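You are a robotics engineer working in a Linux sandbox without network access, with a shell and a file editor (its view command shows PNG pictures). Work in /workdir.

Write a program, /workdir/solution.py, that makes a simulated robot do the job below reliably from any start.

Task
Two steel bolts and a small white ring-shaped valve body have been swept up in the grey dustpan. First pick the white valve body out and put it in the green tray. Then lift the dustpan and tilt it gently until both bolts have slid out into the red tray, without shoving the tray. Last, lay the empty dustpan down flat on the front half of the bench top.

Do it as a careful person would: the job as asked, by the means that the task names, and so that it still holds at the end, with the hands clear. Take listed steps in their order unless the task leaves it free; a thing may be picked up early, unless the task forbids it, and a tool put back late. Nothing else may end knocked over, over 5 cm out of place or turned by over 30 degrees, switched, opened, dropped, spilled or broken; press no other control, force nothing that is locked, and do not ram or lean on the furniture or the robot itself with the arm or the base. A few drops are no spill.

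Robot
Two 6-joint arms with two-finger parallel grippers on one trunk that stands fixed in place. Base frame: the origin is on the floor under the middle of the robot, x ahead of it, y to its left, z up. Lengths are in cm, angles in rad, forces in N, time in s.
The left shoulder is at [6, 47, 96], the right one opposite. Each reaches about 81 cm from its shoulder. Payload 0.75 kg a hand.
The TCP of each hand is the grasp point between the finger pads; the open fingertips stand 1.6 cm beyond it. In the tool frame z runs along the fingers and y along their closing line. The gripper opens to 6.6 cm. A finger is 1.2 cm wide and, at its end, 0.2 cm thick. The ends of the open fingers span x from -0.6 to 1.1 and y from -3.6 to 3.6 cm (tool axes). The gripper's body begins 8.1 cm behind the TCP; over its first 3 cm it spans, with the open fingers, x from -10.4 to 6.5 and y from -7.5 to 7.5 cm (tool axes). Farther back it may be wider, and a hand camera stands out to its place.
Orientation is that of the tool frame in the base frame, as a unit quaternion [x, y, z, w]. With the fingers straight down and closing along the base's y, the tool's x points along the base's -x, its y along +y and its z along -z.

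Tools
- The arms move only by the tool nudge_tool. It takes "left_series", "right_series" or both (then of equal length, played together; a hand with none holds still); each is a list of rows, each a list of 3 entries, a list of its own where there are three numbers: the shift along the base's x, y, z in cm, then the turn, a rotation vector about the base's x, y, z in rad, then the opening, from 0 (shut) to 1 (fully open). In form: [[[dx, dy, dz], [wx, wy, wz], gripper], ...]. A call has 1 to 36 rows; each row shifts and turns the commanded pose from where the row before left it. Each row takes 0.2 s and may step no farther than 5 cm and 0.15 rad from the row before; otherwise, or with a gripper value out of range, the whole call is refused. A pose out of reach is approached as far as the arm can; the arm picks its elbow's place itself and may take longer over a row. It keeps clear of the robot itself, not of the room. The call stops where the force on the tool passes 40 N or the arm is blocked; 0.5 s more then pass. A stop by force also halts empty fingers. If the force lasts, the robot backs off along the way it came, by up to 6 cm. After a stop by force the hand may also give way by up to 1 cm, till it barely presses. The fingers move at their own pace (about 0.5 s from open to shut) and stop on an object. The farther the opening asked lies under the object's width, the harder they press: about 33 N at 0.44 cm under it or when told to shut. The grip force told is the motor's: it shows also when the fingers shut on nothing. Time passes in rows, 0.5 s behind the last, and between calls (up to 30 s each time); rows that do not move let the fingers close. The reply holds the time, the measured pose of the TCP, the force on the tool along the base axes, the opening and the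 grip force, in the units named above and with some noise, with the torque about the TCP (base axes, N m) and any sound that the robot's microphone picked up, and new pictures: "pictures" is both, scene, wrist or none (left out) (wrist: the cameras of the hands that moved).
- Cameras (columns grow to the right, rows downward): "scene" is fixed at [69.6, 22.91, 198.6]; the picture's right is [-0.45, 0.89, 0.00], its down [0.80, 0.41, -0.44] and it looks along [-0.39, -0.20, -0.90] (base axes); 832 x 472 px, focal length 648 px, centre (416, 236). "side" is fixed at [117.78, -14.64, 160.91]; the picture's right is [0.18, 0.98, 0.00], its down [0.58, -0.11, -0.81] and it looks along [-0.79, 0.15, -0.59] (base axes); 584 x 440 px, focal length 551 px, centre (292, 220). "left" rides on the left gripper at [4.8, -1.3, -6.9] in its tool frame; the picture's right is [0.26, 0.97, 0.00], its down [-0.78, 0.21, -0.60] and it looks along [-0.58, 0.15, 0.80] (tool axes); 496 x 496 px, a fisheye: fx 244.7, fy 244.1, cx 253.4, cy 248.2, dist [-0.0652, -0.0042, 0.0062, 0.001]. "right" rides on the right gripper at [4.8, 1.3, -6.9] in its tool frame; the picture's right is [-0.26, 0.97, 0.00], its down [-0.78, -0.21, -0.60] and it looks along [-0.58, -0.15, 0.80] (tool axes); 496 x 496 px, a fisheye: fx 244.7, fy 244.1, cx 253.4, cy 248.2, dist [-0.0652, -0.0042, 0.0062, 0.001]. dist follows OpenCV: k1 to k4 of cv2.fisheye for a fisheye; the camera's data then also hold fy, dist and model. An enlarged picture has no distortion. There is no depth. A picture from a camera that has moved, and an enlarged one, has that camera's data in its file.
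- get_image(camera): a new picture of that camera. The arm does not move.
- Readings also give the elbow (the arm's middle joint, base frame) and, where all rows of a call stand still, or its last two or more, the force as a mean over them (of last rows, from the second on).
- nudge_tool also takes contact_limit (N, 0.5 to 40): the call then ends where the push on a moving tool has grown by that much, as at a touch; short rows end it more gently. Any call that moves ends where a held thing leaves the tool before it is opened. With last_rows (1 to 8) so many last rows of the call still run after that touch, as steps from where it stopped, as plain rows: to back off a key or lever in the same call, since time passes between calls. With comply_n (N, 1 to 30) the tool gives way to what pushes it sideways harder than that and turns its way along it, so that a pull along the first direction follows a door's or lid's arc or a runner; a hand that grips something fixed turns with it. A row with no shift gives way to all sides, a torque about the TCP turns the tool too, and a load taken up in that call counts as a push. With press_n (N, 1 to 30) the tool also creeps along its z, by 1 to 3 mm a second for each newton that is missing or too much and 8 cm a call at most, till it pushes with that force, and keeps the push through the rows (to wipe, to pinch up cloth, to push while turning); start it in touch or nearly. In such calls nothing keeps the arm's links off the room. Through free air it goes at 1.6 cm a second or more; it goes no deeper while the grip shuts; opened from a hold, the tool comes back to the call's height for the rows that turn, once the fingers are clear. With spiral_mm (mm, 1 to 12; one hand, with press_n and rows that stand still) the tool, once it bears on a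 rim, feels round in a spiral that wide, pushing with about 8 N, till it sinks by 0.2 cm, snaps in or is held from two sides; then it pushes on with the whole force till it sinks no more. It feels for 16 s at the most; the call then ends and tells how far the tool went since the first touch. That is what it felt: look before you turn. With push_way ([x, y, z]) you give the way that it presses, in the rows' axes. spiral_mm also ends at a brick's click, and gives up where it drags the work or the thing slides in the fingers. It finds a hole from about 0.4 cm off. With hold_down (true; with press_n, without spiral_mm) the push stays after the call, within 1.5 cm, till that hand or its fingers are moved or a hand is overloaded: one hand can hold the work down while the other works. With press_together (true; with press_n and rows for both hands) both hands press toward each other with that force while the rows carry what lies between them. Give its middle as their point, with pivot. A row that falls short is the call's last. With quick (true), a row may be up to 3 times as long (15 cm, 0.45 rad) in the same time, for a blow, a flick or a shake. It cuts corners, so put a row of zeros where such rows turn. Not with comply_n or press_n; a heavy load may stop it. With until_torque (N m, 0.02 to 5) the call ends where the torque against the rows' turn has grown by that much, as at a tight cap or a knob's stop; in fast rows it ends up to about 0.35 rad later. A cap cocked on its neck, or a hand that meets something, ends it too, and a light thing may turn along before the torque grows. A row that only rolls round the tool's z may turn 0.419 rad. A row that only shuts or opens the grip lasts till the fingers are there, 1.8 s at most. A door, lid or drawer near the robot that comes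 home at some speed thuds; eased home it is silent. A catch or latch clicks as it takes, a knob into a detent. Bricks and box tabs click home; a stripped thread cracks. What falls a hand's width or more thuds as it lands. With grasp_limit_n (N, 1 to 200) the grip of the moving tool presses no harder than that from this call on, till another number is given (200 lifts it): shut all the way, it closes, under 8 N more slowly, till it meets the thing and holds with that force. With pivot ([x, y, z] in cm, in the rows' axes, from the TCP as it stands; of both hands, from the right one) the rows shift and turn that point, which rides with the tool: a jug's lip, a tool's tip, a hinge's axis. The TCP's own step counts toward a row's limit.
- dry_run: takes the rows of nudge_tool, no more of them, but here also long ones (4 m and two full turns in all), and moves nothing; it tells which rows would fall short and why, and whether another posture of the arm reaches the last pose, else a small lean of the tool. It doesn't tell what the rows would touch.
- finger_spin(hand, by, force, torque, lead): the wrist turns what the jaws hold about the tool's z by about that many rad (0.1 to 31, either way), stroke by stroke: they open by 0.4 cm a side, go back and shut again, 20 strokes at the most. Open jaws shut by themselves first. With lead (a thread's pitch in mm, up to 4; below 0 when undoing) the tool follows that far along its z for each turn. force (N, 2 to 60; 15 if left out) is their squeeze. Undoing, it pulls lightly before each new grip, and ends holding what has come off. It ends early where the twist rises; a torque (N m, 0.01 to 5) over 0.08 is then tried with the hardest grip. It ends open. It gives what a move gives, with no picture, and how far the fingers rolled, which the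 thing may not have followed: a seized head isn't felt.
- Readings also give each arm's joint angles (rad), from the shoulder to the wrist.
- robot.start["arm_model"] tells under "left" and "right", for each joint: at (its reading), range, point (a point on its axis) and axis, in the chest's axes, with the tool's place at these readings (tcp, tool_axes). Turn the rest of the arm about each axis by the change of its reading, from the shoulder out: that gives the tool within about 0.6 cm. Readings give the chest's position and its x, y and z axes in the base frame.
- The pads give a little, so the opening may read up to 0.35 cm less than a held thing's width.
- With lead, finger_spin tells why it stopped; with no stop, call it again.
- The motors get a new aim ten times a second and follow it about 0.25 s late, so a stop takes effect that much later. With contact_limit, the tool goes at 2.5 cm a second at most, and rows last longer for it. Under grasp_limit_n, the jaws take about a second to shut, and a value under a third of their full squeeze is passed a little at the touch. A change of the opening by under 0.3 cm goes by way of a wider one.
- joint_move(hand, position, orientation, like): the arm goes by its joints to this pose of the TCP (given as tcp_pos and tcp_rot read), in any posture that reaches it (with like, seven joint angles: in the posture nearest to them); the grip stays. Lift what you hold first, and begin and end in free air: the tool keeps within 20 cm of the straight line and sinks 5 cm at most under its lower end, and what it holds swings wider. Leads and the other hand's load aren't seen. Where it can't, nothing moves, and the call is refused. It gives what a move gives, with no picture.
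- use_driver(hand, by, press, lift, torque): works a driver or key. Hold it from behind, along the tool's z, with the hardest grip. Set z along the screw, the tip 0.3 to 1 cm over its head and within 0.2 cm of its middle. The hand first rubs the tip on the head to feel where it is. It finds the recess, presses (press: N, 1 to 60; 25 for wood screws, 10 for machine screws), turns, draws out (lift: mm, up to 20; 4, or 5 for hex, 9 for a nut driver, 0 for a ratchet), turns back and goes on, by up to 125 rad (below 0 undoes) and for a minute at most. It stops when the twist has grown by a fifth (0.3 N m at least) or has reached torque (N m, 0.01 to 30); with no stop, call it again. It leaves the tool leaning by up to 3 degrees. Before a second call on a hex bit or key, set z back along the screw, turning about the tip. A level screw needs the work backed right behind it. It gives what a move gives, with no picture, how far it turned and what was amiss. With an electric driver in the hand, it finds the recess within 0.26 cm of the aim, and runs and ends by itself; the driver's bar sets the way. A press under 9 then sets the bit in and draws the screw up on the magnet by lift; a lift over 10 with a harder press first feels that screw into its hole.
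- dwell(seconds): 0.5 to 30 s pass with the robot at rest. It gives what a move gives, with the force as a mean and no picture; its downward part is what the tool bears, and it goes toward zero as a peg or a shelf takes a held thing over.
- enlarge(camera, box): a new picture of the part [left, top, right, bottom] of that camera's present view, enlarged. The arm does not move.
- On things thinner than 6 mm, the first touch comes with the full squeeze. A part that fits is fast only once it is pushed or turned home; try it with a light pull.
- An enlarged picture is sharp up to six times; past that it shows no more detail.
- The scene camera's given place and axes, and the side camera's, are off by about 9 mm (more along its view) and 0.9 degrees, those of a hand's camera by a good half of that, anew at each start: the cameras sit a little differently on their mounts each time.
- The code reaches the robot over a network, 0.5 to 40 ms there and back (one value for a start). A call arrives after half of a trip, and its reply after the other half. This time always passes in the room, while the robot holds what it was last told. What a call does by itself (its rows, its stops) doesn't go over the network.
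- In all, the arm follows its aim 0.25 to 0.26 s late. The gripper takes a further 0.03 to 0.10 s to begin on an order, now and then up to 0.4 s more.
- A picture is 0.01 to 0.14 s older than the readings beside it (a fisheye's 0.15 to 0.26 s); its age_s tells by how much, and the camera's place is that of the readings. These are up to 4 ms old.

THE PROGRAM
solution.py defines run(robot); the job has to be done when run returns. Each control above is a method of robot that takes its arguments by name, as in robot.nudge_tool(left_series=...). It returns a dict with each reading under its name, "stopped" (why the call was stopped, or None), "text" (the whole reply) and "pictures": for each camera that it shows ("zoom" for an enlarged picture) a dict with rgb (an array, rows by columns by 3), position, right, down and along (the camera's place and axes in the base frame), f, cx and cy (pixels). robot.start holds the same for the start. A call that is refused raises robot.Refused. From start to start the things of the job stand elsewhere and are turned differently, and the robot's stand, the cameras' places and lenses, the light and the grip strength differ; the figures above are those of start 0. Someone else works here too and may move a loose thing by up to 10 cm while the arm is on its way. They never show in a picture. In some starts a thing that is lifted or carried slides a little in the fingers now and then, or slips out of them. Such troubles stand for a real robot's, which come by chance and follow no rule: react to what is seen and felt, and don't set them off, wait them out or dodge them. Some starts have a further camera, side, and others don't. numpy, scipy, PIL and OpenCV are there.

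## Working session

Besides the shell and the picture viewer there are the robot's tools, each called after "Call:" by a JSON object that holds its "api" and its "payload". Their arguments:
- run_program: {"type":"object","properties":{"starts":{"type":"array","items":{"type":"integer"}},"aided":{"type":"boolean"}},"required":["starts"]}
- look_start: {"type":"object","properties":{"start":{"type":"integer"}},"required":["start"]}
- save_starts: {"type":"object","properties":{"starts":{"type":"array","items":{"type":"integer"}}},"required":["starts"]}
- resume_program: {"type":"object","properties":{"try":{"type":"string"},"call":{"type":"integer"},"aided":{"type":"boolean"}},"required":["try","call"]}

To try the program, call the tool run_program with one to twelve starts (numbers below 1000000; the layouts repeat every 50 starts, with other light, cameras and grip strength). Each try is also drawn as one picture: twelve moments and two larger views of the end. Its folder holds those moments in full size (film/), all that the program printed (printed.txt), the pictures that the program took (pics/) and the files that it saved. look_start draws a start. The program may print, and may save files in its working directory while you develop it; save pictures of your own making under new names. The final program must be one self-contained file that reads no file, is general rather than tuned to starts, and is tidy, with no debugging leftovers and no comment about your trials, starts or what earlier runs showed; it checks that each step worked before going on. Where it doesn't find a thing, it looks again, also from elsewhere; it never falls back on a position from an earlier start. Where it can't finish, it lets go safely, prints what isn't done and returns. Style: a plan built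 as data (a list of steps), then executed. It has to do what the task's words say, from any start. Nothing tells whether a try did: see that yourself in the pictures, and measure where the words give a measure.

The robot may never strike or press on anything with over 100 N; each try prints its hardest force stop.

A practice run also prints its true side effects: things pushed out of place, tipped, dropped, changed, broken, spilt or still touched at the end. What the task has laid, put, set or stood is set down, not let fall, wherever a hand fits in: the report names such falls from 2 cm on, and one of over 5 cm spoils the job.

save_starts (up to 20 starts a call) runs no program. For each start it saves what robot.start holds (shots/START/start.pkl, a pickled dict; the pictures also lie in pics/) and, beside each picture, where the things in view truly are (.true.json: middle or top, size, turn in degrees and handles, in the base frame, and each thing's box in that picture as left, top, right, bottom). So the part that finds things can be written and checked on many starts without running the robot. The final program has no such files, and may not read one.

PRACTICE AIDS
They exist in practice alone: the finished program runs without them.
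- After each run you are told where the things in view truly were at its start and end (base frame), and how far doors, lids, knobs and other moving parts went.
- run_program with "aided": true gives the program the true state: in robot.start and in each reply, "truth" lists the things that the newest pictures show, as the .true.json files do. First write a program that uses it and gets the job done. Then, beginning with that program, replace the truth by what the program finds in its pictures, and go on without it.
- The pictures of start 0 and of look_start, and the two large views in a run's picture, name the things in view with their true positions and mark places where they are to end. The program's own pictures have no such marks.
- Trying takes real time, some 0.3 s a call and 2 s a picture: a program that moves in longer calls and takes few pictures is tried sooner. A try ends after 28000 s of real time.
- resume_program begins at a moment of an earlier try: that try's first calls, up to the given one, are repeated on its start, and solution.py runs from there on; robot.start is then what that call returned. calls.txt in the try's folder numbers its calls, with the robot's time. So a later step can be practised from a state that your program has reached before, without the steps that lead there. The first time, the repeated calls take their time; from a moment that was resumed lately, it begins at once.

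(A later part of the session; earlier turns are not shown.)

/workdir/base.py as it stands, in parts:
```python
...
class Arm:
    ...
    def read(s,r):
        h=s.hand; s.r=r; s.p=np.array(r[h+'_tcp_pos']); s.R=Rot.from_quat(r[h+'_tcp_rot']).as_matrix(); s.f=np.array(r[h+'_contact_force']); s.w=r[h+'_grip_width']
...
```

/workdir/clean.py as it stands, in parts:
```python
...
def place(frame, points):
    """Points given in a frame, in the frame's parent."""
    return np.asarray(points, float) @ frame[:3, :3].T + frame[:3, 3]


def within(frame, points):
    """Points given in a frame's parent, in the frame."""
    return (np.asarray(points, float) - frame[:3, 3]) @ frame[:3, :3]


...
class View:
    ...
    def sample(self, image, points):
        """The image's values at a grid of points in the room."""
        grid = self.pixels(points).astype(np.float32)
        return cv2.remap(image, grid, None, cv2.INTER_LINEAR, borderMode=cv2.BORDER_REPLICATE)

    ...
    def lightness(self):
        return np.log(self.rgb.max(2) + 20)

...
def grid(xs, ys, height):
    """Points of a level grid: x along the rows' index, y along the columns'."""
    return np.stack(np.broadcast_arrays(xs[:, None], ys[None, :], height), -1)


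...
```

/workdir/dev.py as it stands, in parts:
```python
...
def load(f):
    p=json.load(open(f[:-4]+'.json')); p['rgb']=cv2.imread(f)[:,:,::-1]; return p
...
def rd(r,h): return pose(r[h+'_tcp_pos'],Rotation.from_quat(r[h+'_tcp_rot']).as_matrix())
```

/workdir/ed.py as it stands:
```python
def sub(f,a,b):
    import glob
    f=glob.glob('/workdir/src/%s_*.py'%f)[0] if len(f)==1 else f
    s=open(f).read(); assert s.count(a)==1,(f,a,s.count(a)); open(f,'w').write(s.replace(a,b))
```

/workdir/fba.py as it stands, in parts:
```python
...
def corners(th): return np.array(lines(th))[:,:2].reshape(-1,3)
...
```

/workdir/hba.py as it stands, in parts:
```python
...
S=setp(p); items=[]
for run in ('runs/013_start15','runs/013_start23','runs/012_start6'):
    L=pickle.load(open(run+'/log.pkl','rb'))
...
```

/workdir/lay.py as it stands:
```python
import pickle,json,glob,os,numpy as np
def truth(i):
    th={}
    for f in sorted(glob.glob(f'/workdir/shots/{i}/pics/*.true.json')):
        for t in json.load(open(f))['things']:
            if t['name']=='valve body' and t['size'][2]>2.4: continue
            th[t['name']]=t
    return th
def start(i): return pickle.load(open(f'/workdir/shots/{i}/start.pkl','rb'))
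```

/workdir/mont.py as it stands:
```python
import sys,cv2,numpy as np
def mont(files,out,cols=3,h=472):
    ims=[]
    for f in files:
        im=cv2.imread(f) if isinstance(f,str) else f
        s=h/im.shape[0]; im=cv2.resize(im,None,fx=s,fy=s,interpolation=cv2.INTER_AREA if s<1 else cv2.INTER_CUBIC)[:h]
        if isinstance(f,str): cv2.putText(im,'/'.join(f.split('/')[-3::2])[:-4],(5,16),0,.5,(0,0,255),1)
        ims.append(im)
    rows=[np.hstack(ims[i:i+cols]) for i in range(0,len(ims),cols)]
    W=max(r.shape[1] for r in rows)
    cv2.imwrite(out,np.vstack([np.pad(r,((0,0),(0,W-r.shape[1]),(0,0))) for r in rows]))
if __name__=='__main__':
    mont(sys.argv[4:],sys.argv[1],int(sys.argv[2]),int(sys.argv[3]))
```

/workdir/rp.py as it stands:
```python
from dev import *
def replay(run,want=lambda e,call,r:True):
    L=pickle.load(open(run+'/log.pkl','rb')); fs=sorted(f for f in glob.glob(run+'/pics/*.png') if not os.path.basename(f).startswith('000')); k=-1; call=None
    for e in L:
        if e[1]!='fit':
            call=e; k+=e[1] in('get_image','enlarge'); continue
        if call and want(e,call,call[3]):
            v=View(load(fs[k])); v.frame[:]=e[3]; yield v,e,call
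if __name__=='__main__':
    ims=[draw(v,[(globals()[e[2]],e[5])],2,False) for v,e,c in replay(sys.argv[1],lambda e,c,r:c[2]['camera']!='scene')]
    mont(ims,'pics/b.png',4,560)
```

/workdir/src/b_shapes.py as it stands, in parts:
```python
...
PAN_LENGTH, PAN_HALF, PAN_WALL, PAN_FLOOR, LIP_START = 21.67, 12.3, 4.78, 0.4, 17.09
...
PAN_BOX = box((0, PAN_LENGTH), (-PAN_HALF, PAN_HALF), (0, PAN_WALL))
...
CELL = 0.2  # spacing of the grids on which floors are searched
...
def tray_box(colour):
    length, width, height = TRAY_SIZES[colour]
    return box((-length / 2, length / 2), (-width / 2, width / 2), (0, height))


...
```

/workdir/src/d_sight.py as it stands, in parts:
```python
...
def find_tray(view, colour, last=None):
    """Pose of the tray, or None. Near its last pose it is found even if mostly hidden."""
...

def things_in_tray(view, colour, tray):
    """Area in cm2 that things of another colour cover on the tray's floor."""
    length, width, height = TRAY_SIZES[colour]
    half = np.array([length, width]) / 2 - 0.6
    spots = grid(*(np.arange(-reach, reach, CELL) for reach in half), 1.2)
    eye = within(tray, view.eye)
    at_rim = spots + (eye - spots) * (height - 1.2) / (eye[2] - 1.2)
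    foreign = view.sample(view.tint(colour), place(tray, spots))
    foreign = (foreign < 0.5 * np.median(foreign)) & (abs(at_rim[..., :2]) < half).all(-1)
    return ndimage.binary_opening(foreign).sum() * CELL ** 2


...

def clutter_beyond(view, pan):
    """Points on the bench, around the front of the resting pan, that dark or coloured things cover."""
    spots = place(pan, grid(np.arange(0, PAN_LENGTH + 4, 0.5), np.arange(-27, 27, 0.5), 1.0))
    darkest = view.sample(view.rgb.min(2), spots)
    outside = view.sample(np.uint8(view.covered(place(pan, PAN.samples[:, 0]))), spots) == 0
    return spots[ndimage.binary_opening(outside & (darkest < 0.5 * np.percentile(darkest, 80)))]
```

View /workdir/pics/b.png

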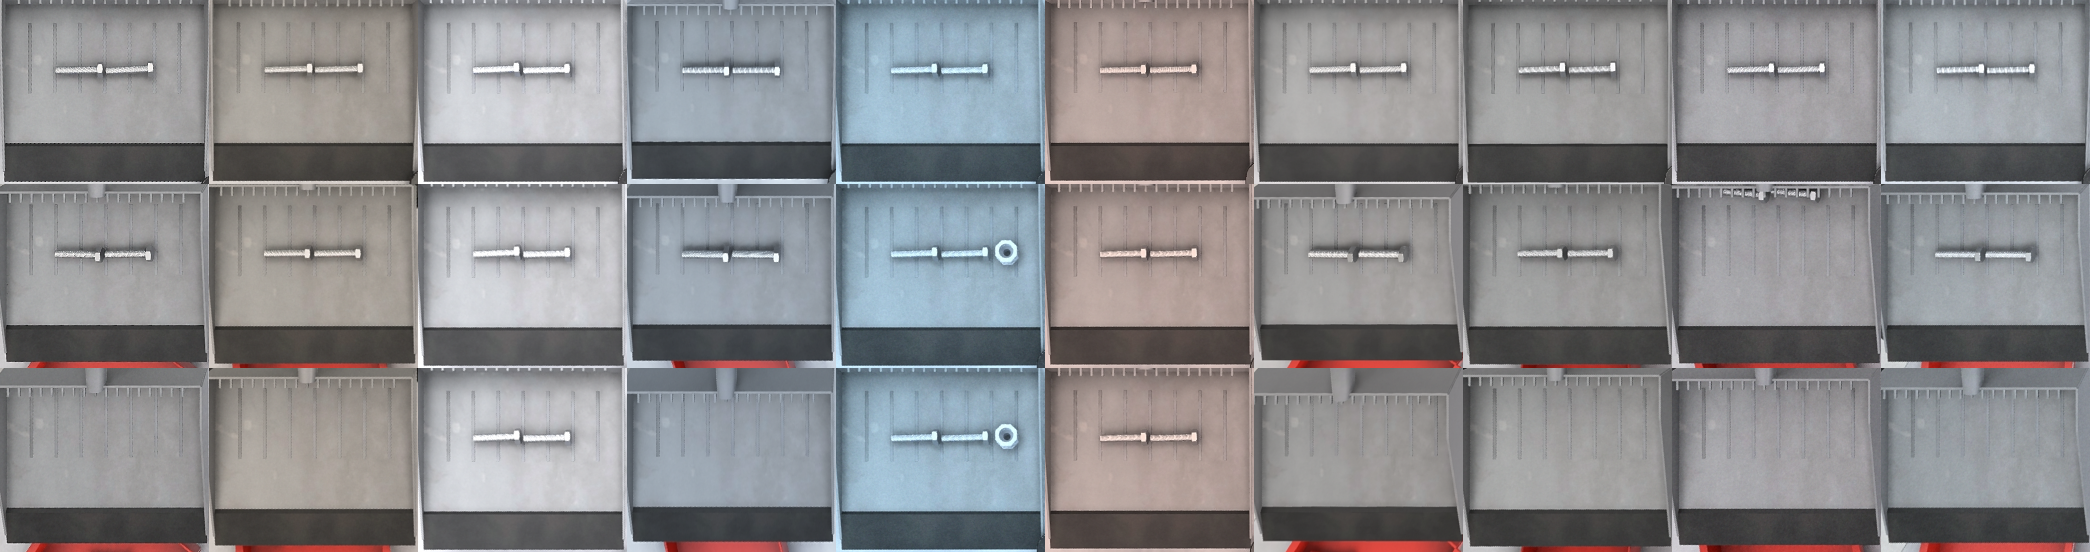

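```bash
cd /workdir; python3 - <<'E'
s=open('src/d_sight.py').read()
a=s.index('def things_in_tray'); b=s.index('def clutter_beyond')
s=s[:a]+'''def floor_spots(view, frame, corners, margin):
    """A grid of points just over the floor of an open box, and which of them its walls leave in sight."""
    low, high, rim = corners[0, :2] + margin, corners[-1, :2] - margin, corners[-1, 2]
    spots, eye = grid(*map(np.arange, low, high, (CELL, CELL)), 1.0), within(frame, view.eye)
    at_rim = (spots + (eye - spots) * (rim - 1) / (eye[2] - 1))[..., :2]
    return spots, ((low < at_rim) & (at_rim < high)).all(-1)


def things_in_tray(view, colour, tray):
    """Area in cm2 that things of another colour cover on the tray's floor."""
    spots, in_sight = floor_spots(view, tray, tray_box(colour), 0.6)
    tint = view.sample(view.tint(colour), place(tray, spots))
    return ndimage.binary_opening(in_sight & (tint < 0.5 * np.median(tint))).sum() * CELL ** 2


def things_in_pan(view, pan):
    """Points, in the pan's frame, of the bright things that lie on its plain floor."""
    spots, in_sight = floor_spots(view, pan, PAN_BOX, (2.0, 1.2))
    spots, in_sight = (part[spots[:, 0, 0] < LIP_START - 1.2] for part in (spots, in_sight))
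    light = ndimage.gaussian_filter(view.sample(view.lightness(), place(pan, spots)), 1)
    light = np.where(in_sight, light, np.median(light))
    shade = ndimage.minimum_filter(light, round(1.8 / CELL))
    labels, _ = ndimage.label((light > np.percentile(light, 40)) & (light > shade + 0.28))
    return spots[(labels > 0) & (np.bincount(labels.ravel())[labels] * CELL ** 2 > 0.6)]


'''+s[b:]
open('src/d_sight.py','w').write(s)
E
cat > t2.py <<'E'
from rp import *
ims=[]
for run in sorted(glob.glob('runs/014_*'))+['runs/013_start15','runs/013_start23']:
    row=[]
    for v,e,c in replay(run,lambda e,c,r:c[1]=='enlarge' and e[2]=='PAN'):
        p=things_in_pan(v,e[5]); row.append('%d°:%.0f%s'%(round(Rotation.from_matrix(e[5][:3,:3]).as_euler('ZYX',degrees=True)[1]),len(p)*.04,'(%.0f,%.0f)'%(p[:,1].min(),p[:,1].max()) if len(p) else ''))
    print(run[-7:],*row)
    for v,e,c in list(replay(run,lambda e,c,r:c[1]=='get_image' and c[2]['camera']=='scene'and e[2]=='PAN'))[-1:]:
        for col in ('red','green'):
            t=find_tray(v,col); print('    ',col,None if t is None else round(things_in_tray(v,col,t),1),end='')
    print()
E
python3 t2.py
```

```text
_start1 0°:11(-6,9) 0°:7(-6,6) -4°:6(-6,6) -2°:5(-6,5) -3°:5(-6,5) 14°:6(-6,5) 21°:0 28°:0 -1°:0 -1°:0 1°:0 0°:0 0°:0 -2°:0 0°:0
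     red 7.6     green 7.4
start10 1°:12(-6,9) 1°:6(-6,6) 2°:6(-6,6) -3°:7(-6,6) -3°:7(-6,6) -4°:7(-6,5) -3°:7(-6,5) 14°:5(-6,5) 15°:6(-11,5) 20°:2(-11,-8) 28°:0 -1°:0 0°:0 0°:0 0°:0 -3°:0 1°:0
     red 8.5     green 8.5
start11 0°:10(-6,9) 0°:6(-6,5) 0°:6(-6,5) -3°:6(-6,5) -3°:8(-6,5) -3°:9(-6,5)
     red 0.0     green 7.3
_start2 0°:12(-6,9) 0°:7(-6,6) 1°:6(-6,6) -3°:7(-6,6) -4°:7(-6,6) -4°:7(-6,5) 15°:6(-7,5) 14°:6(-6,5) 20°:0 28°:0 -1°:0 0°:0 1°:0 -1°:0 -5°:0 0°:0
     red None     green 8.3
start21 0°:10(-6,9) 0°:7(-6,5)
     red 0.0     green 7.6
_start4 0°:10(-6,9) 0°:6(-6,5) 0°:6(-6,5) -3°:6(-6,5) -3°:6(-6,5)
     red 0.0     green 6.9
_start7 0°:12(-6,9) 0°:7(-6,6) -3°:7(-6,6) -3°:6(-6,5) -3°:7(-6,5) 14°:7(-6,5) 21°:0 28°:0 0°:0 0°:0 1°:0 1°:0 0°:0 -1°:0 0°:0
     red 8.4     green 7.7
_start8 0°:14(-6,9) 0°:7(-6,6) 0°:9(-6,6) -3°:10(-6,6) -4°:10(-6,7) -3°:8(-6,7) 15°:6(-6,5) 14°:6(-6,5) 20°:2(-11,10) 28°:0 -1°:0 -5°:0 0°:0 0°:0 -1°:0 0°:0
     red 8.9     green 7.7
start15 0°:12(-6,9) 0°:6(-6,6) -1°:0 -1°:0 -8°:0 -5°:0 -3°:0 -2°:0 14°:2(-11,10) 14°:1(-11,-8) 21°:0 27°:0 1°:0 0°:0 0°:0 0°:0 0°:0 0°:0
     red 7.7     green 7.4
start23 0°:11(-6,9) 0°:7(-6,6) 0°:7(-6,6) -3°:7(-6,6) -2°:7(-6,5) -3°:5(-6,5) -3°:6(-6,5) 14°:7(-6,5) 21°:0 28°:0 0°:0 -1°:0 -1°:0 0°:0 -1°:0 -5°:0 0°:0
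     red 9.8     green 7.7
```

```bash
cd /workdir; python3 - <<'E'
from ed import sub
sub('d',"""    light = np.where(in_sight, light, np.median(light))
    shade = ndimage.minimum_filter(light, round(1.8 / CELL))
    labels, _ = ndimage.label((light > np.percentile(light, 40)) & (light > shade + 0.28))
""","""    shade = ndimage.minimum_filter(np.where(in_sight, light, np.inf), round(1.8 / CELL))
    labels, _ = ndimage.label(in_sight & (light > np.percentile(light, 40)) & (light > shade + 0.28))
""")
E
python3 t2.py | grep -E "start(10|8|15)"; python3 - <<'E'
from dev import *
for s in (4,11):
  L=pickle.load(open('runs/014_start%d/log.pkl'%s,'rb'))
  for e in L:
    if e[1]=='nudge_tool' and any('reach' in k for k in e[3]):
        r=e[3]; print([(k,v) for k,v in r.items() if 'reach' in k], r['right_joint angles'], place(rd(r,'right'),-20*Z)-(6,-47,96)); break
print(truth(2)['bench top'])
E
```

```text
start10 1°:12(-6,9) 1°:6(-6,6) 2°:6(-6,6) -3°:7(-6,6) -3°:7(-6,6) -4°:7(-6,5) -3°:7(-6,5) 14°:6(-6,5) 15°:6(-6,5) 20°:0 28°:0 -1°:0 0°:0 0°:0 0°:0 -3°:0 1°:0
_start8 0°:14(-6,9) 0°:7(-6,6) 0°:9(-6,6) -3°:10(-6,6) -4°:10(-6,7) -3°:8(-6,7) 15°:6(-6,5) 14°:6(-6,5) 20°:0 28°:0 -1°:0 -5°:0 0°:0 0°:0 -1°:0 0°:0
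start15 0°:12(-6,9) 0°:6(-6,6) -1°:0 -1°:0 -8°:0 -5°:0 -3°:0 -2°:0 14°:0 14°:0 21°:0 27°:0 1°:0 0°:0 0°:0 0°:0 0°:0 0°:0
[('right hand out of reach, approached as far as the arm can', 'row 6 (row 6: joint 4 at its end (1 is at the shoulder); short by 0.5 cm and 0.017 rad)')] [0.632, 0.003, 0.0, 2.941, -3.047, 1.408, 1.621] [9.61 7.01 0.58]
[('right hand out of reach, approached as far as the arm can', 'row 21 (row 21: joint 3, 4 at its end (1 is at the shoulder); short by 0.7 cm and 0.017 rad)')] [0.689, -0.232, 0.0, 3.072, -3.056, 1.34, 1.607] [6.01 4.92 1.94]
{'name': 'bench top', 'top': [55.0, 20.0, 88.0], 'size': [160.0, 34.0], 'yaw': -90.0}
```

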